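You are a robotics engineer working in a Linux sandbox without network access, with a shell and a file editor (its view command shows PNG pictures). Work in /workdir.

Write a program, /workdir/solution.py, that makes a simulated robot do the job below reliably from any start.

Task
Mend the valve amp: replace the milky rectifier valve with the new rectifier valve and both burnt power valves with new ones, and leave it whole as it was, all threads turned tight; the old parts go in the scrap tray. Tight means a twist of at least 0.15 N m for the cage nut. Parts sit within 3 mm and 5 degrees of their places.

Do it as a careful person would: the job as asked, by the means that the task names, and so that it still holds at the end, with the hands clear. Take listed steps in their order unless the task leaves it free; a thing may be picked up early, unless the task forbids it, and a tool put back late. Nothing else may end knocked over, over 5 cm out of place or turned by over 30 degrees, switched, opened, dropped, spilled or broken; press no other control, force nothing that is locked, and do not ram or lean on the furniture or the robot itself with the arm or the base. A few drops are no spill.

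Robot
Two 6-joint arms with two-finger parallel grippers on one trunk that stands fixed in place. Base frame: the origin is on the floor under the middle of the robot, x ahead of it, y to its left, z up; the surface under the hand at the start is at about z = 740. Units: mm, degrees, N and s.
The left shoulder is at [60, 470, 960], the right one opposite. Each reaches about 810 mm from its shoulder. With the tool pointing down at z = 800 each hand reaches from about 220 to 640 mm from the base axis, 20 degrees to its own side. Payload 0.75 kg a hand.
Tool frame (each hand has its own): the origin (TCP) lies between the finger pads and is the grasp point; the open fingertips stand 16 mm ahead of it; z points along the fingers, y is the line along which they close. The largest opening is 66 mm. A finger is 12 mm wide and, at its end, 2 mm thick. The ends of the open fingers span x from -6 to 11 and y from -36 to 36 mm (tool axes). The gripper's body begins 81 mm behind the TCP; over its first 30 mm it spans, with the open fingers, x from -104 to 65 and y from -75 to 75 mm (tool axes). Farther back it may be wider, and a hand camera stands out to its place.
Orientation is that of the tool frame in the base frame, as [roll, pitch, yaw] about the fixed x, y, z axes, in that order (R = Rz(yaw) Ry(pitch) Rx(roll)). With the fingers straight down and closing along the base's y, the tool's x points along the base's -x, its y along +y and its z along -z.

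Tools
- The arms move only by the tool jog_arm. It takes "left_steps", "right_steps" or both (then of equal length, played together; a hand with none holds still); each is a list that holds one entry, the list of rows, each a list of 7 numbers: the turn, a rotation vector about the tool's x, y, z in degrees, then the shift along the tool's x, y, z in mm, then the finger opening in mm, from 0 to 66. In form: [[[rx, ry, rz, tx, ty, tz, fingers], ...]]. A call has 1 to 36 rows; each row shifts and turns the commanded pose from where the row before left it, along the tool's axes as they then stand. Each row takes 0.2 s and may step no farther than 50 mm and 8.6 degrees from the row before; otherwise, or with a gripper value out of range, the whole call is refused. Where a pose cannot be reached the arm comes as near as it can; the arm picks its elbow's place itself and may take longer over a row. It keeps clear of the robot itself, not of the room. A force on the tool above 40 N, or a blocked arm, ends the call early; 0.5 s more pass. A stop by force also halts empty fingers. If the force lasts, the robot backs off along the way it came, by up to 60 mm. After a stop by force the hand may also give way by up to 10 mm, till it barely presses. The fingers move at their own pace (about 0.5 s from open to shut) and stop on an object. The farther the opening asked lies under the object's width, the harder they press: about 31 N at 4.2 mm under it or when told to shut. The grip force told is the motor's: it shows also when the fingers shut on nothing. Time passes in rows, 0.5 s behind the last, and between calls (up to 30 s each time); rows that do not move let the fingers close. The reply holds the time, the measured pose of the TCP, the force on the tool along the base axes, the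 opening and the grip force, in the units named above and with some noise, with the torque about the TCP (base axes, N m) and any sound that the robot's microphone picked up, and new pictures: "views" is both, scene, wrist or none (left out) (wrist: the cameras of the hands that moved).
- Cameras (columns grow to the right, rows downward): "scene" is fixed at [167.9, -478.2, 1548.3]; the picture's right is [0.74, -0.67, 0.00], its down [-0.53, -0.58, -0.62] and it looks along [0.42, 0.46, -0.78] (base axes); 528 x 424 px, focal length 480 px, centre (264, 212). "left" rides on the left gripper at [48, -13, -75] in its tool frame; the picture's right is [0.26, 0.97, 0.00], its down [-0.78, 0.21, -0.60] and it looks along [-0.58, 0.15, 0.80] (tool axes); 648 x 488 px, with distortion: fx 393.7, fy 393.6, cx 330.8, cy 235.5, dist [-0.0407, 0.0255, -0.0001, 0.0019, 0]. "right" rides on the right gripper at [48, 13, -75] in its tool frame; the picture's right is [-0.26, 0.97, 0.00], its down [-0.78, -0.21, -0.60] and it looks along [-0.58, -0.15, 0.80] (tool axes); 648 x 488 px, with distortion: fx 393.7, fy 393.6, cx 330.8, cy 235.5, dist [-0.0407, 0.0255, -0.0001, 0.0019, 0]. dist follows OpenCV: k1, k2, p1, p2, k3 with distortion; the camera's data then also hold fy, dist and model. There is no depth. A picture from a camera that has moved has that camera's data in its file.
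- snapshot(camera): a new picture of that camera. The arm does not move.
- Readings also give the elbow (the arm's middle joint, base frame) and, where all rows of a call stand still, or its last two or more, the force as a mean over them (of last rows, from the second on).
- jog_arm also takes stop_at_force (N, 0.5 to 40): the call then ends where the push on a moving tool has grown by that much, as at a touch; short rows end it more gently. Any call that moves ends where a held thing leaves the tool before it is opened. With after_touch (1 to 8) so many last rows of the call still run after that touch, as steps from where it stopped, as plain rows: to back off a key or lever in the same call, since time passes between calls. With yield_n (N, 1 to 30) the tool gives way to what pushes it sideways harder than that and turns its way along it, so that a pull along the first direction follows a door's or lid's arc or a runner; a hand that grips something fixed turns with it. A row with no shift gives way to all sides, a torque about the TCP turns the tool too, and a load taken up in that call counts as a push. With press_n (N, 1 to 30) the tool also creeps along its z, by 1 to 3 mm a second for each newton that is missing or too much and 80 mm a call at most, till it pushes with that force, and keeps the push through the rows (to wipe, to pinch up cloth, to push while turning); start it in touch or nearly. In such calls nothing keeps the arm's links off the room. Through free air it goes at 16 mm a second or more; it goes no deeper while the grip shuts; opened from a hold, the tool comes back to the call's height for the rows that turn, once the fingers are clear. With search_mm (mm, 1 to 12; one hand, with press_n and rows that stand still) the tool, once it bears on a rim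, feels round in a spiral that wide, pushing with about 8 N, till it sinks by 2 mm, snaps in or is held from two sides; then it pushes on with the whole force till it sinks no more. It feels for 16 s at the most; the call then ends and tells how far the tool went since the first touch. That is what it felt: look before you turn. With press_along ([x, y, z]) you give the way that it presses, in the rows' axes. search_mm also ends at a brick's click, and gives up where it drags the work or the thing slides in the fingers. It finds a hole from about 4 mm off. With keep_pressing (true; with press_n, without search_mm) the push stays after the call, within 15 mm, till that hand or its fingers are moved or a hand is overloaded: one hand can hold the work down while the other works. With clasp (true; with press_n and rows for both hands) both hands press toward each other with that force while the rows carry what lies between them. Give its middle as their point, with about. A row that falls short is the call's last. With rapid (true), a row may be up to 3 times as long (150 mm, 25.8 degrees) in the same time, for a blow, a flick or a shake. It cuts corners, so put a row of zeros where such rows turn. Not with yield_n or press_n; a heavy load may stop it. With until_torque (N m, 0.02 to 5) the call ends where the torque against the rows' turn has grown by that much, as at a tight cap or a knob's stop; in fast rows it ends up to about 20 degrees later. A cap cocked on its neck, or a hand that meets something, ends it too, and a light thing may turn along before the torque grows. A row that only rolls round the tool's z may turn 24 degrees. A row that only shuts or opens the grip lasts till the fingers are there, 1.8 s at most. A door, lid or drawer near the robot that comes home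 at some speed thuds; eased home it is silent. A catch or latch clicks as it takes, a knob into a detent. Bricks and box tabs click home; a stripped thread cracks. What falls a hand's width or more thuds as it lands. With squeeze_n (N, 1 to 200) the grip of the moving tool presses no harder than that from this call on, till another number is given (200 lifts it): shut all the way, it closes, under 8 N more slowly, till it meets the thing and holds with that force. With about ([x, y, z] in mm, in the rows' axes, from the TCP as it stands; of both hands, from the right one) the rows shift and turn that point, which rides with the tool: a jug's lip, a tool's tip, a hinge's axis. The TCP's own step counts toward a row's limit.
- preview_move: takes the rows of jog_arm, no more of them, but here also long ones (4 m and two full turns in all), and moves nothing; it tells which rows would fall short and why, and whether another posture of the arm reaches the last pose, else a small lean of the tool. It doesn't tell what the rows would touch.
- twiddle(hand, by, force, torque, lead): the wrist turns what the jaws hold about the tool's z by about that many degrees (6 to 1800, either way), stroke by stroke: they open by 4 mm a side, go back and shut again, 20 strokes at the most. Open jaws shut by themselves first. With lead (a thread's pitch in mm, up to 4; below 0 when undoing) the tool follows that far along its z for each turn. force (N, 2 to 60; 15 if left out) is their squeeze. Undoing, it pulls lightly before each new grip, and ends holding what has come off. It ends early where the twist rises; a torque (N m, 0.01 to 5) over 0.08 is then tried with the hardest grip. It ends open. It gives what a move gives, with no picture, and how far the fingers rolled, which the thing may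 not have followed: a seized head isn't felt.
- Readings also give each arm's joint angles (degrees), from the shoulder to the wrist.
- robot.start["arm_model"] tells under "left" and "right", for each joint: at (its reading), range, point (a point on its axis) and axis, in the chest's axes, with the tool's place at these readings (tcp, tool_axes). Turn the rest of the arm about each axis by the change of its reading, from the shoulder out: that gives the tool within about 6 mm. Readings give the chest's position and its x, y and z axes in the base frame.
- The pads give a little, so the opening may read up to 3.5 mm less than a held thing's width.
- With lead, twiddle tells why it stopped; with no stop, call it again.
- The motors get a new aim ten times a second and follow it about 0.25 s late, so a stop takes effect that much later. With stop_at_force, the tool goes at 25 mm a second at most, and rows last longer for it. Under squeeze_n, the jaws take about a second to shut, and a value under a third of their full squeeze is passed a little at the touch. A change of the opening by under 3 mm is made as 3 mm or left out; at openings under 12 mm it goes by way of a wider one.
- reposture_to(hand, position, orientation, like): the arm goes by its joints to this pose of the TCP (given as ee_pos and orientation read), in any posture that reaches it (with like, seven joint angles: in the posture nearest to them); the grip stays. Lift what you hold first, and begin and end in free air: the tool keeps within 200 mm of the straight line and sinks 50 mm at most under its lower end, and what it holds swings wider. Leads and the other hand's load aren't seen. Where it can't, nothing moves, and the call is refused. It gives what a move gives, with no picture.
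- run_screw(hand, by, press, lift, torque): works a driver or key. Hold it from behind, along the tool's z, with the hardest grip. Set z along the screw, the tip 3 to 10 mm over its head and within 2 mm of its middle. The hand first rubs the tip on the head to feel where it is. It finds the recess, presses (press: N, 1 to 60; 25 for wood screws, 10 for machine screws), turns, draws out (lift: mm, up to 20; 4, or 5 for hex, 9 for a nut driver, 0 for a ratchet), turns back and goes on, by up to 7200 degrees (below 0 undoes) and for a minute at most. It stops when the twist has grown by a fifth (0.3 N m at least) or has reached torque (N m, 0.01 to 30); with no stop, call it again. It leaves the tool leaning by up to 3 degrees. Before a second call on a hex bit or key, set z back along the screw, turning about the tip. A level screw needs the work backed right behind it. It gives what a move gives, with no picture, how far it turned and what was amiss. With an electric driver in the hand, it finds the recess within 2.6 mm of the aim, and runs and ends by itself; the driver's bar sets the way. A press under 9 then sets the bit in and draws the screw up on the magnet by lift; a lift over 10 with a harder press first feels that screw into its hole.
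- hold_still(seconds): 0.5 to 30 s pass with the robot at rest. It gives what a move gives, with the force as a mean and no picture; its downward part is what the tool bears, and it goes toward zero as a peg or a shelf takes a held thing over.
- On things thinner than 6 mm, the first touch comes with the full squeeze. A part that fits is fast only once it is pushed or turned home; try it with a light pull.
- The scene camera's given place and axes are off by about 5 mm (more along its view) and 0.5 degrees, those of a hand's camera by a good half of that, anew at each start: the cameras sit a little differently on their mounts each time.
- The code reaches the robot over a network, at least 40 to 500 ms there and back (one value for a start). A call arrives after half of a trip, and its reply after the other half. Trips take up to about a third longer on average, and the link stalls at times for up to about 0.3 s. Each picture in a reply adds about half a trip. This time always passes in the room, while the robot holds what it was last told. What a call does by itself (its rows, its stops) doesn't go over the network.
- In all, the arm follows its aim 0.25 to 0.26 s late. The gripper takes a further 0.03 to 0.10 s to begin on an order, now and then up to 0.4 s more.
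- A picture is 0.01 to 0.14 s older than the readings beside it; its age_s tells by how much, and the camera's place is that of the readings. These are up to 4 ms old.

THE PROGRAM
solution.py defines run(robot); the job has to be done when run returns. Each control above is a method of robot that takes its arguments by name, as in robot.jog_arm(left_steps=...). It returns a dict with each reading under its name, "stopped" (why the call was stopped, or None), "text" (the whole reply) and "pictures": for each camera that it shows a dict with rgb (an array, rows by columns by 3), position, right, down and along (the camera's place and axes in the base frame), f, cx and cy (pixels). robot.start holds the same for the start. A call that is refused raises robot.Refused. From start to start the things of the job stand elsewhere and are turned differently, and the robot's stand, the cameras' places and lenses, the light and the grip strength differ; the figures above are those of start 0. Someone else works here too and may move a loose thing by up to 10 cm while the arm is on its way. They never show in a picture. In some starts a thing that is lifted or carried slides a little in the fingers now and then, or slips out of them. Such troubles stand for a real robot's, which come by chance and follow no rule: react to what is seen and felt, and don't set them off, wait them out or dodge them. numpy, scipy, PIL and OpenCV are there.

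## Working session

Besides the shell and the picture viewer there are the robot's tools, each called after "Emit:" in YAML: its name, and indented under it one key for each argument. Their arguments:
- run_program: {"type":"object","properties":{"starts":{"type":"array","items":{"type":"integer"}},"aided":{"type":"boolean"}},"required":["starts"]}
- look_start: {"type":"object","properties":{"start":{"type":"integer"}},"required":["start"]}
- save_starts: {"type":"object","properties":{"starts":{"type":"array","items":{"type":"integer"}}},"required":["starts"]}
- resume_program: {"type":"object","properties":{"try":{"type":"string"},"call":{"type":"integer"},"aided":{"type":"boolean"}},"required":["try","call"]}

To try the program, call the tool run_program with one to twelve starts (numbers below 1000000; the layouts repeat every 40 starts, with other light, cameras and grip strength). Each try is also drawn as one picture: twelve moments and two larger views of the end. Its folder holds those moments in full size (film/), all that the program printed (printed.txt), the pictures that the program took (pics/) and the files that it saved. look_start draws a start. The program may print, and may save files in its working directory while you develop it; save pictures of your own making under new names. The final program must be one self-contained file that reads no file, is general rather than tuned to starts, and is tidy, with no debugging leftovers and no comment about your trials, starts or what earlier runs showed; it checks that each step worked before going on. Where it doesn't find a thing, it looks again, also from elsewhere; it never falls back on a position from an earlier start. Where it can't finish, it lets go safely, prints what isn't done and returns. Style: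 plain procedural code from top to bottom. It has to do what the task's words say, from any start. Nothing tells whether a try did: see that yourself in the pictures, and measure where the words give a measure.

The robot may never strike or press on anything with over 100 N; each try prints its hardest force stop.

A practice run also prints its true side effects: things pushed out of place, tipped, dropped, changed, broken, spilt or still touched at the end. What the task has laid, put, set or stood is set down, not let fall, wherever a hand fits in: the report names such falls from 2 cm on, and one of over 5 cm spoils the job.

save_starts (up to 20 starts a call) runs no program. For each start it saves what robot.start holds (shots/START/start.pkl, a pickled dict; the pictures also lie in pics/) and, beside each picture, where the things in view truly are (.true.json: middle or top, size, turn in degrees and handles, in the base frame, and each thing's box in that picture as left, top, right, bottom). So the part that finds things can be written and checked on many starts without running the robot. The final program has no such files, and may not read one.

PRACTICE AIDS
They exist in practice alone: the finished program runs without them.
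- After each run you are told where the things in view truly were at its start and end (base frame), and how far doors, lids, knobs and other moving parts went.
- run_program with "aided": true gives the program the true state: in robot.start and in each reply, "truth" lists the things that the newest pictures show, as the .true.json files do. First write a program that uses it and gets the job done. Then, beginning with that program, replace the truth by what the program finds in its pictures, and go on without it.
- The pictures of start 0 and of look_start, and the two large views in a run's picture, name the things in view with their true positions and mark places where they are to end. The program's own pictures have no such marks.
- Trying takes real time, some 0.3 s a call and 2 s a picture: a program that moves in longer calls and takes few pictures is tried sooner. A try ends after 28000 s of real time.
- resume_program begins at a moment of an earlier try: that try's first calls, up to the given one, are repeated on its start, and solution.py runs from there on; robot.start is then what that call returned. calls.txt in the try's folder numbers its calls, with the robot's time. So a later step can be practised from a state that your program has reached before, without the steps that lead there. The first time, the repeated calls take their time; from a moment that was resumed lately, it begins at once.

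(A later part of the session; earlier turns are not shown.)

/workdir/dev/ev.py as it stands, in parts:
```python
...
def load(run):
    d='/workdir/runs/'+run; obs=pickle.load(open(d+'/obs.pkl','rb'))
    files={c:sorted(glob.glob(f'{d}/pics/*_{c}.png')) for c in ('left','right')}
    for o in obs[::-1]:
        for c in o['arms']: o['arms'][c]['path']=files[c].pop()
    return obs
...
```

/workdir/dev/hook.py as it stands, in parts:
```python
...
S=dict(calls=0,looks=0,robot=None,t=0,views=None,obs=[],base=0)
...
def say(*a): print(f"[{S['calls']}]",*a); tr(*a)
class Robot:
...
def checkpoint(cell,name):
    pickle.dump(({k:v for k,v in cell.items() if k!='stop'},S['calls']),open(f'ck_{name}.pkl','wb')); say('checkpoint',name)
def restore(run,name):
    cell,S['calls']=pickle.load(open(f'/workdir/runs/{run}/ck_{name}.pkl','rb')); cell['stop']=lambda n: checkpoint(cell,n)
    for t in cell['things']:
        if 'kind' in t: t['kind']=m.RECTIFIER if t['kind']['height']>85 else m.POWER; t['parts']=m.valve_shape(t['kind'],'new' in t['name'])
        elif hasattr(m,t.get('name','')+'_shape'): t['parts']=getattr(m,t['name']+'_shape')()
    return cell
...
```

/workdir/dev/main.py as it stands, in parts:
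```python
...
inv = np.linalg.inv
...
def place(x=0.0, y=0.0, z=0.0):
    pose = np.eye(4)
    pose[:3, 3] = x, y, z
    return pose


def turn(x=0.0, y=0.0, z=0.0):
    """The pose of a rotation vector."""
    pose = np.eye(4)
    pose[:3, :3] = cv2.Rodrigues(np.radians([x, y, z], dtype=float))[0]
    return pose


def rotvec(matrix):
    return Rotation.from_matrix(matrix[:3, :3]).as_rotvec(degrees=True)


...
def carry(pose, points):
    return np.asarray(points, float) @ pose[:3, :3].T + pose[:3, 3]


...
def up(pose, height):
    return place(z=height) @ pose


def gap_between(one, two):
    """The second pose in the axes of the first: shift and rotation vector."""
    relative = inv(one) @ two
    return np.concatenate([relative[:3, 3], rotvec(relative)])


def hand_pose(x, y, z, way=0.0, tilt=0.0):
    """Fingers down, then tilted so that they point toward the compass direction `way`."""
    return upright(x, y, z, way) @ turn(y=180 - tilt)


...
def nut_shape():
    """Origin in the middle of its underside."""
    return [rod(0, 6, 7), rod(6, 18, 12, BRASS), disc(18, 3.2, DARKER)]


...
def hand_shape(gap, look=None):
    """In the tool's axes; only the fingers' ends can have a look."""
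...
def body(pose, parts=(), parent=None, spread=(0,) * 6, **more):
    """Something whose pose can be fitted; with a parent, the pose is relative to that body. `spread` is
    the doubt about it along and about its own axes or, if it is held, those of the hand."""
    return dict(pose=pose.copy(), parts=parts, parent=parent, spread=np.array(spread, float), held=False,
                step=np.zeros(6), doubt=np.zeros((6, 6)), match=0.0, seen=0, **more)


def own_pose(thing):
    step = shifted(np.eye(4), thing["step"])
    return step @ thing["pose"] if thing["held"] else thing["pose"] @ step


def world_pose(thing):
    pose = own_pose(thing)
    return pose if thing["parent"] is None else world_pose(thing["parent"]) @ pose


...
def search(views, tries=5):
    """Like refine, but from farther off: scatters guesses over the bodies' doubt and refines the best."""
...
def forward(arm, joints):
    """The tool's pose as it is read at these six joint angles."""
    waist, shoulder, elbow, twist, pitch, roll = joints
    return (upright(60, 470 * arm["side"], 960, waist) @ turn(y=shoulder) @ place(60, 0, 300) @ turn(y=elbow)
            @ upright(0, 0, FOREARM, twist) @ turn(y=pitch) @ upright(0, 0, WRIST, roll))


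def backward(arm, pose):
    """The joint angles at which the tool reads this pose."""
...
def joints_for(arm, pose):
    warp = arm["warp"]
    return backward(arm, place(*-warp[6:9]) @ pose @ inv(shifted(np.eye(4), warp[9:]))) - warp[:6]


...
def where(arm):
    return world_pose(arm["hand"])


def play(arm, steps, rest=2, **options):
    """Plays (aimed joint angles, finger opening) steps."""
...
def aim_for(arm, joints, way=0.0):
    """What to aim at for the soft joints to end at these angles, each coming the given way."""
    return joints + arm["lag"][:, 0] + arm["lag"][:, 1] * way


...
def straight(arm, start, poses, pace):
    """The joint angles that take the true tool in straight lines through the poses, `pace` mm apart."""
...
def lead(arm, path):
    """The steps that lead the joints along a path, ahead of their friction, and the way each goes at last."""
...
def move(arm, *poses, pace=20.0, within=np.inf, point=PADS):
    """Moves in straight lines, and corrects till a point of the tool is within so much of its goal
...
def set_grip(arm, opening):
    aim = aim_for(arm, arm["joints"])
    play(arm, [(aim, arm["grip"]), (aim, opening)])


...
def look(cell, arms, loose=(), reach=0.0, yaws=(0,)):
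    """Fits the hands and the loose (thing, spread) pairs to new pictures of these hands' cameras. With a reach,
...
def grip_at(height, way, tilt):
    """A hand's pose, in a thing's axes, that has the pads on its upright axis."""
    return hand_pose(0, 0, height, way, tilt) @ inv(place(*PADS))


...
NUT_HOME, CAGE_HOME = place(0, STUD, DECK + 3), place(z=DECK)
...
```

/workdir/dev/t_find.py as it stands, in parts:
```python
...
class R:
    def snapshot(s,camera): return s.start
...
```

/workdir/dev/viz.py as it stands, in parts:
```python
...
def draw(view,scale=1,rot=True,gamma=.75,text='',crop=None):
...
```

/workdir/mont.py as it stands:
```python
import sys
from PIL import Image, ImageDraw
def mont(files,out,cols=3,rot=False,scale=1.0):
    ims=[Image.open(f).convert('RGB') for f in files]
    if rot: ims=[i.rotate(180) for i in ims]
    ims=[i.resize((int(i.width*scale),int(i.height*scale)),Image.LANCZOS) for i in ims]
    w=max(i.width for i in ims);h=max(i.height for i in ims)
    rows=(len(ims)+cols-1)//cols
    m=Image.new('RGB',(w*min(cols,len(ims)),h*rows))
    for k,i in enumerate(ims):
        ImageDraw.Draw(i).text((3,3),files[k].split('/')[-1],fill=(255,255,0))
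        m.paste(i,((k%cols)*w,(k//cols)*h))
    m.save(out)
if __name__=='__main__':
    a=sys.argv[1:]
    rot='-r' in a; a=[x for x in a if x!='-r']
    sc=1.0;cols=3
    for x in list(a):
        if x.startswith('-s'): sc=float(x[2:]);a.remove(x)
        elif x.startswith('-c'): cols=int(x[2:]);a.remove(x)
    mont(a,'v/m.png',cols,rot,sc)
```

```bash
cd /workdir && tail -22 runs/022_start3/trace.txt | cut -c1-150 | grep -v LOOK; cat runs/023_start3/trace.txt | cut -c1-130 | grep -v '\] [0-9] '; tail -3 runs/023_start3/calls.txt | cut -c1-600; python3 - <<'E'
import pickle,numpy as np
np.set_printoptions(precision=2,suppress=True,linewidth=200)
for r in ('022','023'):
    for p in pickle.load(open(f'/workdir/runs/{r}_start3/plays.pkl','rb'))[-9 if r=='022' else 0:][:12]: print(p['call'],p['caller'],p['aim']-p['joints'],p['lag'][:,0],p['lag'][:3,1])
E
```

```text
[404 946s] travel r 24  [ 497.8 -168.   847.6] F [ 0.6 -1.  -0.2] Tz 0.02 gap 21.4  
[404 946s] checkpoint nuthover
[405 948s] move<mate r 6  [ 498.  -168.5  839. ] F [-1.5 -0.5 -0.5] Tz 0.01 gap 21.4  
[407 951s] move<mate r 6  [ 497.9 -167.9  831.6] F [-0.4  0.  -1.2] Tz 0.03 gap 21.4  
[408 953s] move<mate r 6  [ 499.6 -168.9  832.1] F [ 0.2  0.2 -0.6] Tz 0.03 gap 21.4  
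[410 955s] push<mate r 8  [ 499.5 -168.3  822.9] F [1.4 1.3 1.8] Tz 0.04 gap 21.4  
[410 955s] checkpoint nutmate
[411 955s] mated [([500.0, -174.0, 815.0], 162.0, 3)] [ 0.6  0.3  8.   0.1  0.1 -0. ]
[412 957s] set_grip r 4  [ 499.6 -168.   823.3] F [-0.4 -0.1  0.3] Tz 0.07 gap 33.5  
[413 957s] let go [([499.0, -174.0, 812.0], 161.0, 0)] [0.7 0.7 8.4 0.2 0.1 0.2]
[414 968s] twirl r 36  [ 499.8 -172.4  817.6] F [-3.7 -2.9 -0.1] Tz 0.01 gap 22.0  
[415 970s] twirl r 9  [ 502.1 -171.   818.9] F [-1.4 -0.7 -0.3] Tz 0.05 gap 32.8  
[416 970s] turned [([501.0, -174.0, 811.0], -50.0, 0)] [ 3.6 -2.2  4.   0.4 -0.7 -0.3]
[417 982s] twirl r 36  [ 500.  -172.   817.8] F [-4.9 -3.4  1.4] Tz -0.04 gap 22.5  
[418 984s] twirl r 9  [ 502.1 -169.7  819.5] F [-1.2 -1.  -0.3] Tz -0.01 gap 32.8  
[419 984s] turned [([502.0, -174.0, 811.0], 131.0, 0)] [ 3.6 -0.8  4.6  0.7 -0.7 -0.3]
[420 995s] twirl r 36  [ 500.5 -171.7  817.7] F [-2.3 -1.8  0.9] Tz -0.01 gap 22.3  
[421 998s] twirl r 9  [ 501.7 -169.9  818.6] F [-1.4 -0.9 -0.4] Tz -0.03 gap 32.8  
[422 998s] turned [([502.0, -174.0, 810.0], -50.0, 0)] [ 3.2 -1.   3.7  0.6 -0.8 -0.3]
[422 998s] checkpoint nutturned
[423 1008s] twirl r 36  [ 500.8 -171.9  818. ] F [-2.4 -2.5  1.6] Tz -0.03 gap 21.8  
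[424 1018s] twirl r 36  [ 503.5 -170.7  819.2] F [-2.2 -2.4 -0.4] Tz 0.0 gap 32.6  
[425 1019s] twirl r 3  [ 503.8 -169.5  819.6] F [1.2 0.2 0.2] Tz 0.01 gap 32.6  
[426 1019s] turned [([503.0, -174.0, 810.0], -2.0, 0)] [-2.3 -1.6 -6.1  0.4 -0.3  0.1]
[427 1030s] twirl r 36  [ 500.8 -170.7  818.2] F [-3.2 -2.5  1.5] Tz -0.05 gap 22.4  
[428 1040s] twirl r 36  [ 503.9 -169.9  819. ] F [-1.3 -0.2  0. ] Tz 0.03 gap 32.8  
[429 1042s] twirl r 3  [ 503.4 -169.7  818.4] F [0.8 0.3 0.1] Tz 0.02 gap 32.8  
[430 1042s] turned [([504.0, -174.0, 809.0], 39.0, 0)] [-1.8 -1.2 -5.   0.2 -0.2 -0.1]
[431 1053s] twirl r 36  [ 501.2 -170.2  816.9] F [-2.2 -1.8  1.6] Tz -0.01 gap 23.0  
[432 1063s] twirl r 36  [ 503.  -169.7  818.2] F [-0.8  0.2  1.3] Tz 0.01 gap 32.6  
[433 1064s] twirl r 3  [ 502.7 -169.6  818. ] F [0.5 0.2 0.5] Tz -0.05 gap 32.6  
[434 1064s] turned [([504.0, -174.0, 808.0], 86.0, 0)] [-1.7 -0.5 -4.6  0.1 -0.1  0.1]
[434 1064s] checkpoint nutnear
[435 1067s]  r 8  [ 501.3 -170.   815.9] F [-0.9 -1.1  5.9] Tz -0.03 gap 22.7  
[436 1071s]  r 10 {'until_torque': 0.25} [ 506.5 -170.2  816.9] F [6.3 2.6 0.6] Tz 0.06 gap 21.6  
[437 1073s]  r 3  [ 506.4 -170.2  817. ] F [-0.7 -0.1 -0.5] Tz -0.01 gap 32.6  
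[438 1076s]  r 7  [ 501.9 -171.1  816.1] F [-3.1 -2.4  3.1] Tz -0.03 gap 23.0  
[439 1079s]  r 10 {'until_torque': 0.25} [ 506.  -171.1  816.5] F [ 2.6 -0.1  0.1] Tz 0.03 gap 21.7  
[440 1080s]  r 3  [ 504.2 -169.8  816.3] F [-0.7 -0.8  0.2] Tz -0.01 gap 32.8  
[441 1083s]  r 7  [ 498.  -165.1  814.4] F [-0.6  0.9  3.1] Tz -0.02 gap 21.6  
[442 1087s]  r 10 {'until_torque': 0.25} [ 508.7 -165.7  817.1] F [13.3  8.6 -6.9] Tz 0.11 gap 21.4  
[443 1089s]  r 3  [ 508.8 -165.7  817. ] F [-0.7 -0.4 -0.7] Tz 0.0 gap 33.5  
[444 1092s]  r 7  [ 498.8 -166.3  813.3] F [-0.1  1.9  1.1] Tz 0.01 gap 22.0  
[445 1096s]  r 10 {'until_torque': 0.25} [ 508.4 -166.7  815.7] F [10.7  7.2 -4.8] Tz 0.05 gap 21.3  
[446 1098s]  r 3  [ 508.3 -166.4  815.9] F [-0.3 -0.3 -0.9] Tz -0.01 gap 33.3  
[447 1101s]  r 7  [ 498.9 -166.1  813.3] F [-0.2  2.   1.7] Tz 0.06 gap 21.8  
[448 1105s]  r 10 {'until_torque': 0.25} [ 508.7 -166.8  815.7] F [14.1  8.4 -5.8] Tz 0.14 gap 21.3  
[449 1108s]  r 3  [ 508.3 -166.   816. ] F [-0.7  0.  -0.8] Tz -0.01 gap 33.3  
[450 1110s]  r 7  [ 498.9 -165.8  813. ] F [-0.6  2.1  3.9] Tz 0.02 gap 21.6  
[451 1113s]  r 10 {'until_torque': 0.25} [ 504.7 -164.1  814.8] F [ 0.4  1.7 -0.5] Tz -0.02 gap 21.3 stopped in row 6 (right hand)
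[452 1114s] set_grip r 4  [ 504.8 -164.2  813.9] F [2.  1.4 0.5] Tz 0.05 gap 33.3  
[453 1114s] stopped [([505.0, -174.0, 807.0], -156.0, 0)] [-5.8 -2.6  0.8  1.2 -0.9  3.2]
[453 1114s] checkpoint nutstop
[454 1117s]  r 9  [ 498.6 -165.7  813. ] F [-1.   2.9  3.1] Tz 0.01 gap 22.0  
[455 1118s]  r 3  [ 499.5 -164.8  813.3] F [2.5 5.8 2.3] Tz 0.14 gap 21.6  
[456 1120s]  r 3  [ 501.6 -163.3  814.2] F [7.7 8.3 1.4] Tz 0.21 gap 20.9  
[457 1121s]  r 3  [ 505.  -163.6  815.4] F [13.  11.  -4.5] Tz 0.19 gap 20.4  
[458 1122s]  r 3  [ 508.4 -164.   816.3] F [16.8 12.4 -5.3] Tz 0.16 gap 20.3  
[459 1124s]  r 3  [ 509.7 -163.9  816.8] F [ 0.5  0.6 -1.1] Tz -0.03 gap 32.9  {'right hand out of reach, approached as far as the
457 1120.9 s jog_arm
458 1122.2 s jog_arm
459 1124.2 s jog_arm
404 travel [-0.1  -0.58 -0.06  0.07 -0.07 -0.24] [-0.05  0.02  0.06  0.52 -0.18 -0.44] [0.14 1.18 0.33]
405 move<mate [-0.09 -0.49 -0.   -0.03 -0.5  -0.31] [-0.09 -0.35 -0.04  0.29 -0.09 -0.35] [0.14 1.18 0.33]
407 move<mate [-0.22 -0.33 -0.32  0.08 -0.02 -0.14] [-0.09 -0.41 -0.02  0.17 -0.3  -0.33] [0.14 1.18 0.33]
408 move<mate [-0.   -0.56  0.13 -0.14 -0.46  0.03] [-0.14 -0.38 -0.15  0.14 -0.17 -0.26] [0.14 1.18 0.33]
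410 push<mate [-0.05  0.67  0.58 -0.25 -0.18 -0.06] [-0.09 -0.44 -0.04  0.04 -0.28 -0.16] [0.14 1.18 0.33]
412 set_grip [-0.07 -0.46  0.05 -0.08 -0.38  0.1 ] [-0.09 -0.44 -0.04  0.04 -0.28 -0.16] [0.14 1.18 0.33]
415 twirl [-0.05 -0.43 -0.08  0.17 -0.37 -0.47] [-0.09 -0.44 -0.04  0.04 -0.28 -0.16] [0.14 1.18 0.33]
418 twirl [-0.07 -0.39  0.01 -0.15 -0.39 -0.35] [-0.09 -0.44 -0.04  0.04 -0.28 -0.16] [0.14 1.18 0.33]
421 twirl [-0.13 -0.31 -0.21 -0.01 -0.19 -0.46] [-0.09 -0.44 -0.04  0.04 -0.28 -0.16] [0.14 1.18 0.33]
425 twirl [-0.05 -0.25  0.07 -0.05 -0.13 -0.24] [-0.09 -0.44 -0.04  0.04 -0.28 -0.16] [0.14 1.18 0.33]
429 twirl [-0.02 -0.16  0.2  -0.07 -0.21 -0.08] [-0.06 -0.31  0.04 -0.02 -0.18 -0.16] [0.14 1.18 0.33]
433 twirl [-0.05  0.01  0.35 -0.02 -0.49 -0.4 ] [-0.03 -0.2   0.15 -0.06 -0.2  -0.16] [0.14 1.18 0.33]
435  [-0.1   0.39  0.02 -0.03 -0.47 -0.5 ] [-0.04 -0.06  0.29 -0.03 -0.41 -0.16] [0.14 1.18 0.33]
436  [0.08 0.34 0.26 0.19 0.44 0.74] [-0.04 -0.06  0.29 -0.03 -0.41 -0.16] [0.14 1.18 0.33]
437  [0.11 0.33 0.3  0.1  0.34 0.82] [-0.04 -0.06  0.29 -0.03 -0.41 -0.16] [0.14 1.18 0.33]
438  [ 0.    0.31  0.25  0.15 -0.82 -0.52] [-0.04 -0.06  0.29 -0.03 -0.41 -0.16] [0.14 1.18 0.33]
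439  [0.14 0.26 0.38 0.25 0.03 0.74] [-0.04 -0.06  0.29 -0.03 -0.41 -0.16] [0.14 1.18 0.33]
440  [-0.08  0.23  0.42  0.32 -0.24 -0.04] [-0.04 -0.06  0.29 -0.03 -0.41 -0.16] [0.14 1.18 0.33]
441  [-0.63  0.18  0.06 -0.38 -0.42 -0.43] [-0.04 -0.06  0.29 -0.03 -0.41 -0.16] [0.14 1.18 0.33]
442  [-0.18  0.05  0.72 -0.09  1.1   1.08] [-0.04 -0.06  0.29 -0.03 -0.41 -0.16] [0.14 1.18 0.33]
443  [-0.17  0.01  0.77 -0.11  1.06  1.19] [-0.04 -0.06  0.29 -0.03 -0.41 -0.16] [0.14 1.18 0.33]
```

```bash
cd /workdir && tail -1 runs/023_start3/trace.txt; python3 - <<'E'
import pickle,numpy as np,sys
sys.path.insert(0,'dev'); import main as m
np.set_printoptions(precision=2,suppress=True,linewidth=200)
a=dict(side=-1)
for p in pickle.load(open(f'/workdir/runs/023_start3/plays.pkl','rb'))[2:]:
    A,B=m.forward(a,p['aim']),m.forward(a,p['joints'])
    print(p['call'],p['steps'][-1][1],'aim',A[:3,3],'read-aim',B[:3,3]-A[:3,3],m.rotvec(m.inv(A)@B),'F',p['force'],'T',p['torque'])
E
python3 mont.py -c3 $(ls runs/023_start3/pics/*right.png | tail -2) $(ls runs/023_start3/film/* | tail -1)
```

```text
[459 1124s]  r 3  [ 509.7 -163.9  816.8] F [ 0.5  0.6 -1.1] Tz -0.03 gap 32.9  {'right hand out of reach, approached as far as the arm can': "row 1 (row 1: the arm can't take that pose from this posture; short by 0.0 mm and 3.0 degrees)"}
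433 33 aim [ 502.76 -170.43  816.32] read-aim [-0.06  0.83  1.68] [-0.17 -0.02  0.28] F [0.5  0.2  0.45] T [ 0.09 -0.05 -0.05]
435 0 aim [ 502.4  -170.8   812.33] read-aim [-1.1   0.8   3.57] [-0.08 -0.11  0.33] F [-0.88 -1.1   5.88] T [-0.17  0.3  -0.03]
436 0 aim [ 502.4  -170.8   812.33] read-aim [4.1  0.6  4.57] [ 0.73 -0.73 -0.9 ] F [6.28 2.56 0.55] T [-0.16 -0.28  0.06]
437 33 aim [ 502.4  -170.8   812.33] read-aim [4.   0.6  4.67] [ 0.63 -0.73 -0.9 ] F [-0.73 -0.12 -0.47] T [ 0.03 -0.11 -0.01]
438 0 aim [ 502.4  -170.8   812.33] read-aim [-0.5  -0.3   3.77] [-0.28 -0.01  0.32] F [-3.15 -2.39  3.15] T [-0.16  0.1  -0.03]
439 0 aim [ 502.4  -170.8   812.33] read-aim [ 3.6  -0.3   4.17] [ 0.53 -0.43 -0.88] F [ 2.56 -0.08  0.15] T [-0.07 -0.37  0.03]
440 33 aim [ 502.4  -170.8   812.33] read-aim [1.8  1.   3.97] [ 0.36 -0.18 -0.36] F [-0.65 -0.75  0.16] T [ 0.01 -0.11 -0.01]
441 0 aim [ 502.4  -170.8   812.33] read-aim [-4.4   5.7   2.07] [-0.26 -0.47 -0.01] F [-0.63  0.88  3.11] T [-0.15  0.28 -0.02]
442 0 aim [ 502.4  -170.8   812.33] read-aim [6.3  5.1  4.77] [ 1.03 -1.49 -1.36] F [13.3   8.63 -6.86] T [ 0.01 -0.43  0.11]
443 33 aim [ 502.4  -170.8   812.33] read-aim [6.4  5.1  4.67] [ 1.   -1.49 -1.46] F [-0.73 -0.43 -0.7 ] T [ 0.05 -0.04  0.  ]
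444 0 aim [ 502.4  -170.8   812.33] read-aim [-3.6   4.5   0.97] [-0.46 -0.37 -0.02] F [-0.06  1.93  1.1 ] T [-0.12  0.5   0.01]
445 0 aim [ 502.4  -170.8   812.33] read-aim [6.   4.1  3.37] [ 0.88 -1.51 -1.17] F [10.66  7.15 -4.75] T [-0.01 -0.36  0.05]
446 33 aim [ 502.4  -170.8   812.33] read-aim [5.9  4.4  3.57] [ 0.8  -1.52 -1.08] F [-0.28 -0.29 -0.86] T [ 0.03 -0.09 -0.01]
447 0 aim [ 502.4  -170.8   812.33] read-aim [-3.5   4.7   0.97] [-0.34 -0.45  0.09] F [-0.23  2.03  1.71] T [-0.09  0.44  0.06]
448 0 aim [ 502.4  -170.8   812.33] read-aim [6.3  4.   3.37] [ 0.88 -1.31 -1.15] F [14.05  8.43 -5.79] T [ 0.02 -0.32  0.14]
449 33 aim [ 502.4  -170.8   812.33] read-aim [5.9  4.8  3.67] [ 0.78 -1.41 -1.16] F [-0.72  0.03 -0.76] T [-0.01 -0.06 -0.01]
450 0 aim [ 502.4  -170.8   812.33] read-aim [-3.5   5.    0.67] [-0.3  -0.52  0.3 ] F [-0.6   2.12  3.91] T [-0.12  0.36  0.02]
452 33 aim [ 504.92 -164.8   813.99] read-aim [-0.12  0.6  -0.09] [-0.06 -0.01 -0.49] F [2.02 1.41 0.47] T [-0.06  0.07  0.05]
454 0 aim [ 502.4  -170.8   812.33] read-aim [-3.8   5.1   0.67] [-0.14 -0.45  0.09] F [-1.04  2.88  3.11] T [-0.11  0.46  0.01]
455 0 aim [ 502.4  -170.8   812.33] read-aim [-2.9   6.    0.97] [ 0.12 -0.43 -0.98] F [2.53 5.8  2.34] T [-0.18  0.46  0.14]
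456 0 aim [ 502.4  -170.8   812.33] read-aim [-0.8   7.5   1.87] [ 0.68 -0.59 -1.33] F [7.71 8.3  1.45] T [-0.04  0.27  0.21]
457 0 aim [ 502.4  -170.8   812.33] read-aim [2.6  7.2  3.07] [ 1.05 -1.08 -1.74] F [13.03 10.96 -4.47] T [ 0.02 -0.03  0.19]
458 0 aim [ 502.4  -170.8   812.33] read-aim [6.   6.8  3.97] [ 1.17 -1.88 -1.59] F [16.84 12.45 -5.26] T [ 0.06 -0.52  0.16]
```

View /workdir/v/m.png

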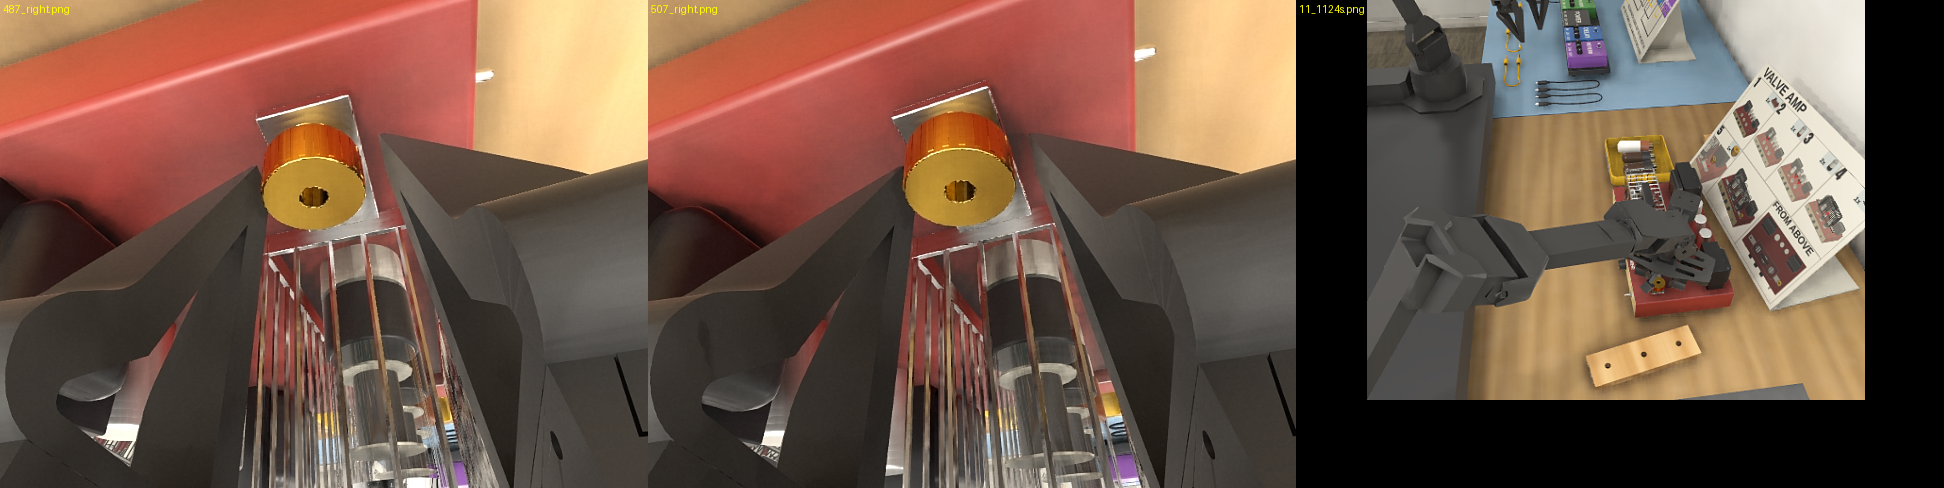

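```bash
cd /workdir
cat > solution.py <<'E'
import sys; sys.path.insert(0,'/workdir/dev')
import hook; from hook import say,checkpoint,rel,truth,tr,S
from main import *
import main as m
def run(robot):
    robot=hook.Robot(robot)
    cell=hook.restore('023_start3','nutnear'); A=cell['amp']['pose']; R=cell['right']; L=cell['left']; nut=cell['nut']
    R['lag'][:,0]=[-0.06,-0.31,0.04,-0.02,-0.18,-0.16]
    nut.update(parent=cell['amp'],held=False,pose=up(NUT_HOME,2)); R['load']=None
    G=hand_pose(0,0,13.5,90,15)@place(-1,0,-10)
    def t(tag):
        r=robot.snapshot(camera='right'); say(tag,[(x.get('centre',x.get('top')),x.get('yaw'),x.get('tilt')) for x in r['truth'] if 'cage nut' in x['name'] or 'thumb' in x['name']], gap_between(A@NUT_HOME@G,where(R)))
    m.set_grip(R,38)
    for i in range(9):
        if i%3==0:
            m.look(cell,[R],[(nut,(0,0,2,0,0,0))]); say('nut z',nut['pose'][2,3]-57,gap_between(A@NUT_HOME@G,where(R)))
        pose=world_pose(nut)@G
        m.move(R,pose,within=1.6)
        aim,half=aim_for(R,joints_for(R,pose)),np.eye(6)[5]*30
        grip=[(aim-half,38),(aim-half,38),(aim-half,0)]
        stroke=grip+[(aim+half,0),(aim+half,0),(aim+half,38)]
        m.play(R,stroke*2+grip+[(aim,0)],rest=3); r=S['reply']
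        say(i,'T',R['torque']*10,'F',R['force'],'lag',round(aim[5]-R['joints'][5],2),'gap',R['gap'],r.get('heard',''))
        m.play(R,[(aim,0),(aim,38)]); t('open')
        if i==5: checkpoint(cell,'nutnearer')
E
```

```text
(no output)
```

Emit:
resume_program:
  try: "023_start3"
  call: 434
  aided: true

```text
start 3: the program crashed; ended at 1184 s after 37 calls; force stops 1, the hardest at 40 N; side effects: none; picture: runs/024_start3/film.png
truly, at the start (base frame, mm): valve cage middle [501.0, -50.0, 854.0], turned -90.0 degrees; new rectifier valve middle [508.0, -266.0, 789.0], turned -79.0 degrees; new power valve middle [445.0, -279.0, 785.0], turned -79.0 degrees; new power valve middle [382.0, -291.0, 785.0], turned -79.0 degrees; cage nut middle [501.0, -174.0, 806.0], turned -90.0 degrees; milky rectifier valve middle [501.0, 7.0, 841.0], turned -90.0 degrees; burnt power valve middle [501.0, -50.0, 837.0], turned -90.0 degrees; burnt power valve middle [501.0, -107.0, 837.0], turned -90.0 degrees; scrap tray top [537.0, 230.0, 744.0], turned -90.0 degrees; valve holder middle [445.0, -279.0, 748.0], turned -79.0 degrees; valve amplifier middle [540.0, -50.0, 800.0], turned -90.0 degrees; scrap tray middle [537.0, 230.0, 755.0], turned -90.0 degrees
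truly, at the end (base frame, mm): valve cage middle [502.0, -51.0, 854.0], turned -89.0 degrees; new rectifier valve middle [502.0, 5.0, 841.0], turned -91.0 degrees; new power valve middle [502.0, -52.0, 838.0], turned -92.0 degrees; new power valve middle [502.0, -109.0, 838.0], turned -91.0 degrees; cage nut middle [503.0, -176.0, 806.0], turned 113.0 degrees; milky rectifier valve middle [537.0, 272.0, 761.0], turned 77.0 degrees; burnt power valve middle [538.0, 232.0, 759.0], turned 79.0 degrees; burnt power valve middle [535.0, 192.0, 759.0], turned 87.0 degrees; scrap tray top [537.0, 230.0, 744.0], turned -90.0 degrees; valve holder middle [463.0, -274.0, 748.0], turned -79.0 degrees; valve amplifier middle [541.0, -52.0, 800.0], turned -90.0 degrees; leaflet middle [778.0, 8.0, 873.0], turned -82.0 degrees; power plug middle [310.0, 515.0, 746.0], turned 80.0 degrees; power plug middle [310.0, 555.0, 746.0], turned -60.0 degrees; power lead middle [409.0, 535.0, 743.0]; scrap tray middle [537.0, 230.0, 755.0], turned -90.0 degrees
[436] nut z 2.5542415748692093 [-2.4  5.2 -6.3  0.4 -0.1  0.9]
[440] 0 T [-0.7 -0.3  0.4] F [-7.  -4.2  0.8] lag 0.32 gap 21.3 
[442] open [([503.0, -174.0, 807.0], -20.0, 0)] [-2.4  2.  -4.3 -0.3 -0.1 -0.6]
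[445] 1 T [1.9 0.  0.8] F [ 4.2  7.  -1.8] lag 0.54 gap 20.4 
[447] open [([504.0, -174.0, 807.0], -117.0, 0)] [-2.7  0.6 -2.   0.2 -0.1 -0.3]
[449] 2 T [ 0.9 -1.   0.2] F [-3.3 -1.8 -0. ] lag 0.21 gap 21.3 
[451] open [([505.0, -174.0, 807.0], 114.0, 0)] [-1.6  0.5 -3.6  0.2  0.  -0.3]
[452] nut z 0.29949350751769543 [-1.9  1.8 -2.  -0.4 -0.4 -0.1]
[454] 3 T [ 0.6 -2.2  0.5] F [-2.2  2.2  0.7] lag 0.73 gap 21.4 
[456] open [([506.0, -175.0, 806.0], -13.0, 0)] [-1.6  0.9 -1.4 -0.   0.  -0.3]
[458] 4 T [ 1.7 -2.4  0.6] F [2.5 4.8 1.1] lag 0.56 gap 21.3 
[460] open [([508.0, -175.0, 806.0], -103.0, 0)] [-1.7  0.2 -0.7  0.1 -0.2  0. ]
[462] 5 T [ 0.5 -0.9  1.3] F [ 4.3  5.4 -0.2] lag 0.59 gap 21.3 
[464] open [([508.0, -175.0, 806.0], 160.0, 0)] [-3.4 -0.8 -0.8  0.6 -0.2 -0.3]
[464] checkpoint nutnearer
[465] look failed in run
[465] nut z 0.29949350751769543 [-3.4 -1.1 -0.7  0.6 -0.2 -0.4]
[467] 6 T [0.4 1.2 0.7] F [-0.5  4.8  0.1] lag 0.17 gap 20.4 
[469] open [([505.0, -176.0, 806.0], 122.0, 0)] [-1.6  0.1 -1.2  0.2 -0.1 -0.1]
Traceback (most recent call last):
  File "solution.py", line 22, in run
    m.play(R,stroke*2+grip+[(aim,0)],rest=3); r=S['reply']
    ~~~~~~^^^^^^^^^^^^^^^^^^^^^^^^^^^^^^^^^^
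  File "/workdir/dev/hook.py", line 83, in play
    res=_play(arm,steps,*a,**k)
  File "/workdir/dev/main.py", line 591, in play
    raise Trouble(f"the {arm['name']} arm was stopped: {reply['stopped'] or 'out of reach'}")
main.Trouble: the right arm was stopped: stopped in row 26 (right hand): the force on the tool passed its limit at 40 N (the readings are from after the stop); the commanded pose is now the measured one
```

```bash
cd /workdir && cat runs/024_start3/trace.txt | cut -c1-170 | grep -v '\] [0-9] ' | tail -24; python3 mont.py -c3 runs/024_start3/fit_*.jpg $(ls runs/024_start3/pics/*right.png | tail -1) $(ls runs/024_start3/film/* | tail -2)
```

```text
[451 1116s] open [([505.0, -174.0, 807.0], 114.0, 0)] [-1.6  0.5 -3.6  0.2  0.  -0.3]
[452 1116s] LOOK run ok amp 0.72/96 r[-0.3  1.3  1.6 -0.5 -0.4  0.2] nut 0.66/83 d[ 0.   0.  -2.3  0.   0.   0. ] 1.4s
[452 1116s] nut z 0.29949350751769543 [-1.9  1.8 -2.  -0.4 -0.4 -0.1]
[453 1118s] move r 6  [ 508.2 -170.3  814.1] F [ 1.5  0.1 -0.7] Tz 0.03 gap 38.4  
[454 1128s]  r 31  [ 505.6 -165.9  814.2] F [-2.2  2.2  0.7] Tz 0.05 gap 21.4  
[455 1130s]  r 4  [ 507.1 -169.7  814.5] F [-1.8  0.  -0.8] Tz -0.01 gap 38.4  
[456 1130s] open [([506.0, -175.0, 806.0], -13.0, 0)] [-1.6  0.9 -1.4 -0.   0.  -0.3]
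[457 1132s] move r 6  [ 507.3 -171.3  813. ] F [-2.7 -2.3 -0.1] Tz -0.02 gap 38.4  
[458 1141s]  r 31  [ 506.5 -165.2  814.3] F [2.5 4.8 1.1] Tz 0.06 gap 21.3  
[459 1143s]  r 4  [ 507.8 -169.4  813.9] F [ 0.2  1.4 -1.1] Tz -0.01 gap 38.4  
[460 1143s] open [([508.0, -175.0, 806.0], -103.0, 0)] [-1.7  0.2 -0.7  0.1 -0.2  0. ]
[461 1145s] move r 6  [ 507.4 -171.2  813.2] F [-1.3 -0.6 -0.1] Tz 0.0 gap 38.4  
[462 1154s]  r 31  [ 507.1 -164.2  815. ] F [ 4.3  5.4 -0.2] Tz 0.13 gap 21.3  
[463 1156s]  r 4  [ 508.8 -167.8  814.5] F [ 2.6  2.9 -1.1] Tz -0.02 gap 38.4  
[464 1156s] open [([508.0, -175.0, 806.0], 160.0, 0)] [-3.4 -0.8 -0.8  0.6 -0.2 -0.3]
[464 1156s] checkpoint nutnearer
[465 1156s] LOOK run FAILED amp 0.72/89 r[-0.  -0.3  0.1  0.  -0.  -0.1] nut 0.50/84 d[0. 0. 0. 0. 0. 0.] 1.6s
[465 1156s] nut z 0.29949350751769543 [-3.4 -1.1 -0.7  0.6 -0.2 -0.4]
[466 1159s] move r 6  [ 506.9 -170.2  814.2] F [-3.1 -0.9  0. ] Tz -0.04 gap 38.4  
[467 1172s]  r 31  [ 504.  -164.4  814.7] F [-0.5  4.8  0.1] Tz 0.07 gap 20.4  
[468 1174s]  r 4  [ 507.4 -169.7  814.4] F [ 0.1  1.1 -0.6] Tz 0.01 gap 37.5  
[469 1174s] open [([505.0, -176.0, 806.0], 122.0, 0)] [-1.6  0.1 -1.2  0.2 -0.1 -0.1]
[470 1176s] move r 6  [ 507.3 -172.2  811.6] F [1.  0.8 0.3] Tz 0.07 gap 37.5  
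[471 1184s]  r 31  [ 499.3 -168.8  812.7] F [-1.7  0.  -0.4] Tz 0.01 gap 28.7 stopped in row 26 (right hand): the force on the tool passed its limit at 40 N (the readings
```

View /workdir/v/m.png

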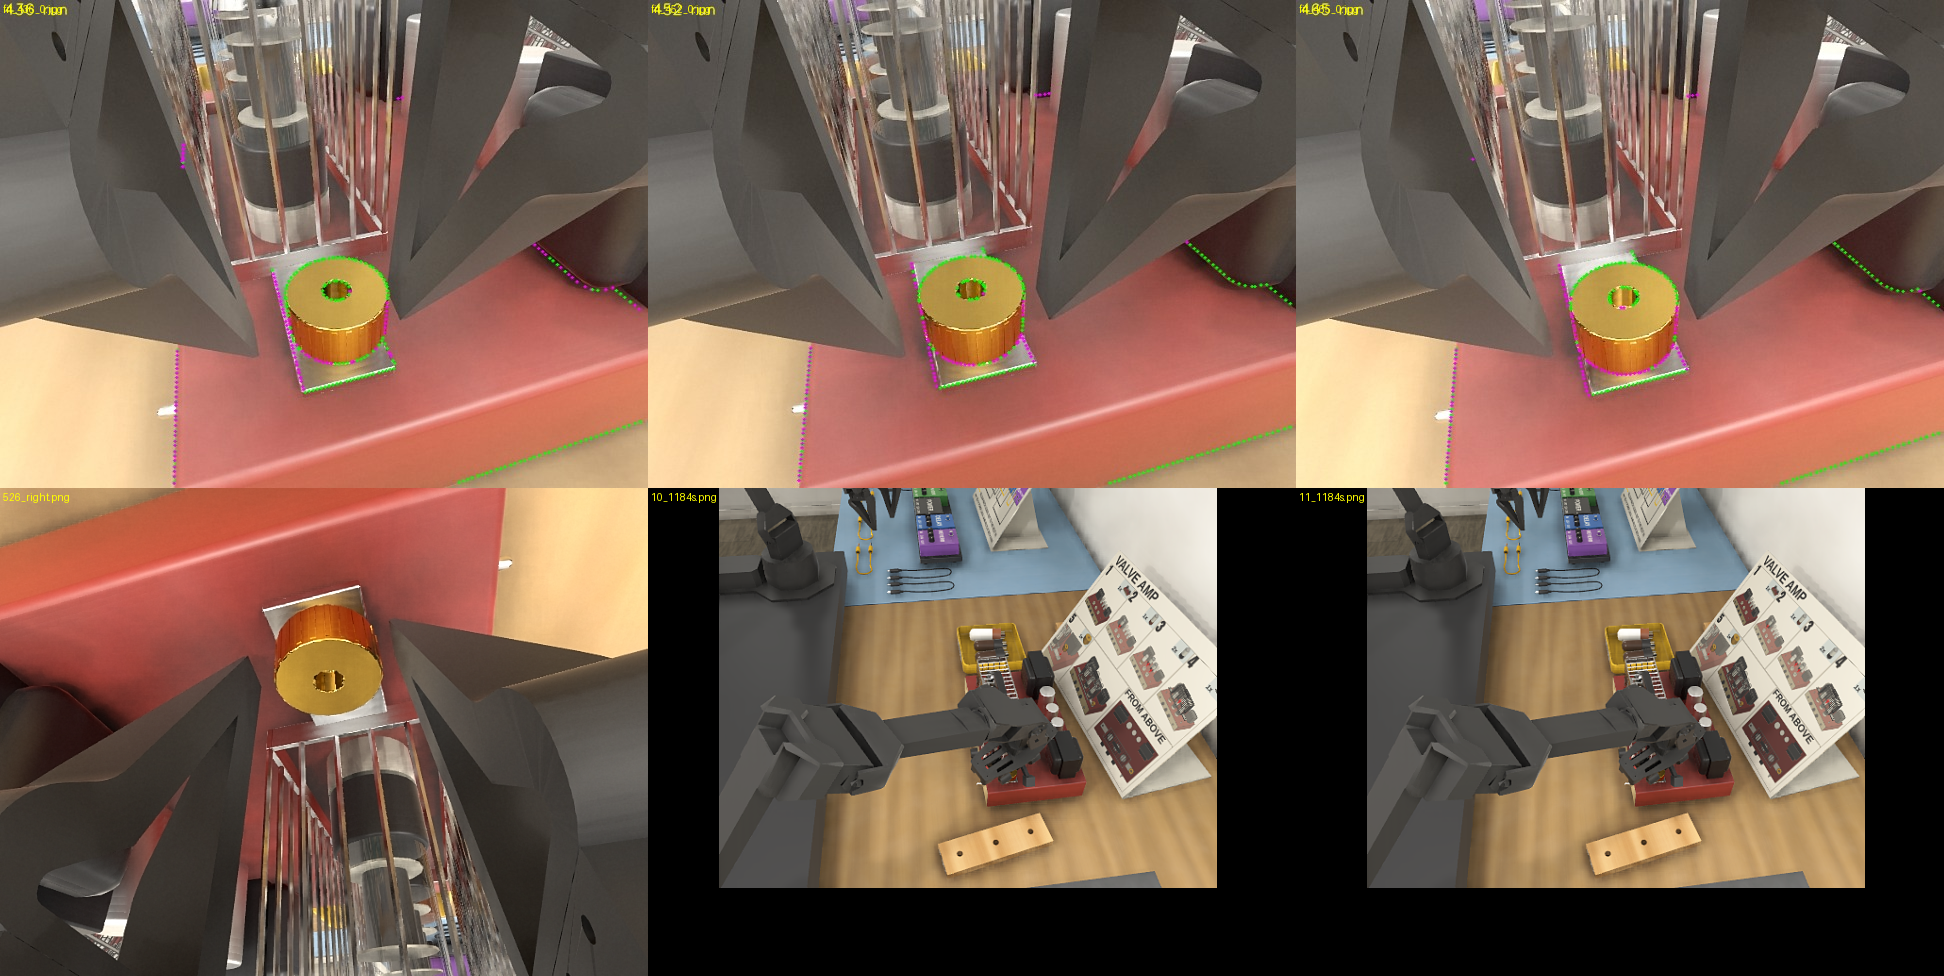

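```bash
cd /workdir
cat > solution.py <<'E'
import sys; sys.path.insert(0,'/workdir/dev')
import hook; from hook import say,checkpoint,rel,truth,tr,S
from main import *
import main as m
def run(robot):
    robot=hook.Robot(robot)
    cell=hook.restore('023_start3','nutnear'); A=cell['amp']['pose']; R=cell['right']; L=cell['left']; nut=cell['nut']
    R['lag'][:,0]=[-0.06,-0.31,0.04,-0.02,-0.18,-0.16]
    nut.update(parent=cell['amp'],held=False,pose=up(NUT_HOME,2)); R['load']=None
    G=grip_at(14.5,90,17)
    def t(tag):
        r=robot.snapshot(camera='right'); return [(x.get('centre',x.get('top')),x.get('yaw')) for x in r['truth'] if 'cage nut' in x['name']]
    m.set_grip(R,36)
    m.look(cell,[R],[(nut,(0,0,2,0,0,0))])
    m.move(R,world_pose(nut)@G,within=1.6); m.move(R,world_pose(nut)@G,within=1.6)
    stops=0
    for i in range(22):
        poses=[world_pose(nut)@turn(z=a)@G for a in np.linspace(27,-27,8)]
        m.set_grip(R,36) if i==0 else m.play(R,[(backward(R,R['aim']),36)],rest=0)
        steps,_=lead(R,straight(R,where(R),[poses[0]],8))
        m.play(R,steps+steps[-1:]+[(steps[-1][0],0)],rest=0); a=gap_between(poses[0],where(R))[:3]; f=R['force']
        steps,_=lead(R,[joints_for(R,p) for p in poses[1:]])
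        try: m.play(R,steps,rest=0,until_torque=0.3); why=''
        except Trouble as e: why=str(e)[40:75]; stops+=1
        say(i,a,f,'|',gap_between(poses[-1],where(R)),R['force'],R['torque']*10,R['gap'],t('') if i%2 or why else '',why,S['reply'].get('heard',''))
        nut['pose']=up(nut['pose'],-0.14*(not why))
        if stops==4: break
    m.set_grip(R,36); checkpoint(cell,'tight')
E
```

```text
(no output)
```

Emit:
resume_program:
  try: "023_start3"
  call: 434
  aided: true

```text
start 3: the program ran to its end; ended at 1230 s after 66 calls; force stops 0; side effects: none; picture: runs/025_start3/film.png
truly, at the start (base frame, mm): valve cage middle [501.0, -50.0, 854.0], turned -90.0 degrees; new rectifier valve middle [508.0, -266.0, 789.0], turned -79.0 degrees; new power valve middle [445.0, -279.0, 785.0], turned -79.0 degrees; new power valve middle [382.0, -291.0, 785.0], turned -79.0 degrees; cage nut middle [501.0, -174.0, 806.0], turned -90.0 degrees; milky rectifier valve middle [501.0, 7.0, 841.0], turned -90.0 degrees; burnt power valve middle [501.0, -50.0, 837.0], turned -90.0 degrees; burnt power valve middle [501.0, -107.0, 837.0], turned -90.0 degrees; scrap tray top [537.0, 230.0, 744.0], turned -90.0 degrees; valve holder middle [445.0, -279.0, 748.0], turned -79.0 degrees; valve amplifier middle [540.0, -50.0, 800.0], turned -90.0 degrees; scrap tray middle [537.0, 230.0, 755.0], turned -90.0 degrees
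truly, at the end (base frame, mm): valve cage middle [504.0, -49.0, 854.0], turned -89.0 degrees; new rectifier valve middle [504.0, 7.0, 841.0], turned -90.0 degrees; new power valve middle [505.0, -50.0, 838.0], turned -90.0 degrees; new power valve middle [507.0, -107.0, 838.0], turned -89.0 degrees; cage nut middle [509.0, -174.0, 806.0], turned 114.0 degrees; milky rectifier valve middle [537.0, 272.0, 761.0], turned 77.0 degrees; burnt power valve middle [538.0, 232.0, 759.0], turned 79.0 degrees; burnt power valve middle [535.0, 192.0, 759.0], turned 87.0 degrees; scrap tray top [537.0, 230.0, 744.0], turned -90.0 degrees; valve holder middle [463.0, -274.0, 748.0], turned -79.0 degrees; valve amplifier middle [544.0, -49.0, 800.0], turned -88.0 degrees; leaflet middle [778.0, 8.0, 873.0], turned -82.0 degrees; power plug middle [310.0, 515.0, 746.0], turned 80.0 degrees; power plug middle [310.0, 555.0, 746.0], turned -60.0 degrees; power lead middle [409.0, 535.0, 743.0]; scrap tray middle [537.0, 230.0, 755.0], turned -90.0 degrees
 0 [-1.2  3.5  0.2] [-9.2 -4.7  6.5] | [-1.9  0.8 -0.2 -0.3 -0.3 -0.3] [ 7.3  4.6 -2. ] [0.8 2.2 0.6] 21.3   
[445] 1 [-1.2  1.7  0.5] [-10.3  -5.3   5.4] | [-2.4  0.5 -0.2 -0.2 -0.2 -0.2] [ 6.2  3.7 -0.2] [1.1 2.3 0.5] 21.3 [([505.0, -174.0, 808.0], -6.0)]  
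[448] 2 [-0.5  1.2  0.9] [-10.2  -5.2   5.6] | [-2.4  0.7 -0.3 -0.1 -0.4 -0.4] [5.8 3.6 1.5] [0.2 3.  0.3] 21.3   
[452] 3 [-1.9  0.9  0.8] [-9.5 -4.8  7.2] | [-3.2  0.6 -0.3  0.1 -0.5 -0.4] [ 8.4  5.5 -0.4] [0.3 2.3 0.5] 21.3 [([505.0, -174.0, 807.0], -96.0)]  
[455] 4 [-2.4  2.7  0. ] [-9.1 -4.3  6.9] | [-3.7  0.5 -0.3  0.2 -0.8 -0.5] [ 8.8  6.1 -1.7] [0.6 1.8 0.5] 21.3   
[459] 5 [-3.4  2.6  0.3] [-9.7 -4.1  7.8] | [-5.1  0.2 -0.1  0.2 -1.  -0.2] [12.6  8.1 -1.9] [0.9 2.2 0.6] 21.1 [([505.0, -174.0, 807.0], 168.0)]  
[462] 6 [-2.2  0.2  1.3] [-6.1 -2.4  8.8] | [-5.5  0.  -0.   0.2 -0.9 -0.1] [13.   7.3 -0.2] [1.8 2.3 0.8] 21.3   
[466] 7 [-3.5  0.4  0.9] [-9.6 -3.8  7.4] | [-6.8  0.   0.   0.3 -1.1 -0.4] [13.   8.   0.9] [1.  2.8 1.2] 20.6 [([506.0, -174.0, 807.0], 72.0)]  
[469] 8 [-1.9  0.1  1.2] [-9.  -4.1  6.4] | [-6.2 -0.2 -0.2  0.2 -1.3 -0.3] [13.4  8.1  0.2] [1.3 2.4 0.7] 21.0   
[473] 9 [-2.7  0.2  0.2] [-9.1 -3.7  7.4] | [-6.8 -0.3 -0.3  0.6 -1.2 -0.1] [13.4  9.2 -0.2] [2.7 0.6 1. ] 20.7 [([506.0, -174.0, 806.0], -18.0)]  
[476] 10 [-3.3 -0.2  0.9] [-5.5 -1.9  8.9] | [-8.5 -0.2 -0.1  0.6 -1.5 -0.4] [17.4 12.3  0. ] [0.7 3.4 0.6] 19.5   
[480] 11 [-5.   2.1 -0.1] [-10.4  -4.5   8.3] | [-7.8 -0.  -0.3  0.5 -1.2 -0.5] [15.8 10.5 -3.9] [1.5 0.6 1. ] 20.3 [([506.0, -174.0, 806.0], -125.0)]  
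[483] 12 [-4.6 -1.1  1. ] [-8.3 -2.8  8.1] | [-10.3  -0.6   0.1   0.6  -1.9  -0.6] [19.7 13.2 -0.5] [1.3 3.1 2.1] 18.6   
[487] 13 [-6.2  1.9 -0.1] [-8.7 -3.2  7. ] | [-13.8   6.5  -0.6  -4.8  -1.8 -21.3] [ 2.   1.9 -7.5] [ 1.6 -2.5  1.1] 12.9 [([507.0, -174.0, 806.0], 140.0)] w 5 (right hand): the torque grew b 
[491] 14 [-0.6  1.2 -1.9] [-7.1 -3.4  6.3] | [ -1.7   0.7  -2.3  -6.2  -0.3 -21.7] [ 1.   1.6 -6.9] [ 1.2 -0.4 -0.1] 21.6 [([507.0, -174.0, 806.0], 114.0)] w 5 (right hand): the torque grew b 
[495] 15 [-0.9  1.5 -1.8] [-7.6 -3.6  5.6] | [ -5.5   9.8  -3.1 -15.8  -0.6 -49.9] [-5.3  3.  -4.9] [ 4.7  0.8 -2.1] 16.1 [([507.0, -174.0, 806.0], 114.0)] w 3 (right hand): the torque grew b 
[499] 16 [ 6.9  1.1 -1.2] [-14.   -6.9   8.3] | [ -3.4  -1.   -2.4  -3.   -1.  -13.3] [ 1.7  2.9 -7.3] [ 1.  -1.   0.2] 22.3 [([509.0, -174.0, 806.0], 114.0)] w 7 (right hand): the torque grew b 
[500] checkpoint tight
```

```bash
cd /workdir
cat > solution.py <<'E'
import sys; sys.path.insert(0,'/workdir/dev')
import hook; from hook import say,checkpoint,rel,truth,tr,S
from main import *
import main as m, viz
def run(robot):
    robot=hook.Robot(robot)
    cell=hook.restore('023_start3','nutnear'); A=cell['amp']['pose']; R=cell['right']; L=cell['left']; nut=cell['nut']
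    R['lag'][:,0]=[-0.06,-0.31,0.04,-0.02,-0.18,-0.16]
    nut.update(parent=cell['amp'],held=False,pose=up(NUT_HOME,2)); R['load']=None
    first=[1]
    def t(tag,goal):
        r=robot.snapshot(camera='right'); p=r['pictures']['right']; x=[x for x in r['truth'] if 'cage nut' in x['name']][0]
        if first: print(x); first.pop()
        hand=body(np.eye(4),hand_shape(R['gap'])); n=body(inv(where(R))@world_pose(nut),nut_shape(),hand,spread=(3,3,2,1,1,0)); cam=body(R['camera']['pose'],parent=hand)
        v=(p,cam,[hand,n]); search([v]); cv2.imwrite(f"fit_{S['calls']}_0.jpg",viz.draw(v,text=tag))
        say(tag,'nut in hand',carry(own_pose(n),(0,0,12)),f"{n['match']:.2f}",'hand err',gap_between(goal,where(R)),'F',R['force'],'Tz',R['torque'][2],R['gap'],x.get('centre'),x.get('yaw'))
    m.set_grip(R,36)
    m.look(cell,[R],[(nut,(0,0,2,0,0,0))])
    for tilt,half,grip in ((8,14,0),(8,14,22),(15,30,22),(15,30,0)):
        G=hand_pose(0,0,13.5,90,tilt)@place(-1,0,-10); pose=world_pose(nut)@G
        m.move(R,pose,within=1.2); aim=aim_for(R,joints_for(R,pose)); e=np.eye(6)[5]*half
        for k in range(2):
            m.play(R,[(aim-e,36)],rest=0); 
            if k==0: t(f'{tilt} {grip} open',pose@turn(z=-half))
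            m.play(R,[(aim-e,grip)],rest=0); t('  shut',pose@turn(z=-half))
            m.play(R,[(aim,grip)],rest=0); t('  mid ',pose)
            m.play(R,[(aim+e,grip)],rest=0); t('  end ',pose@turn(z=half))
            m.play(R,[(aim+e,36)],rest=0)
E
```

```text
(no output)
```

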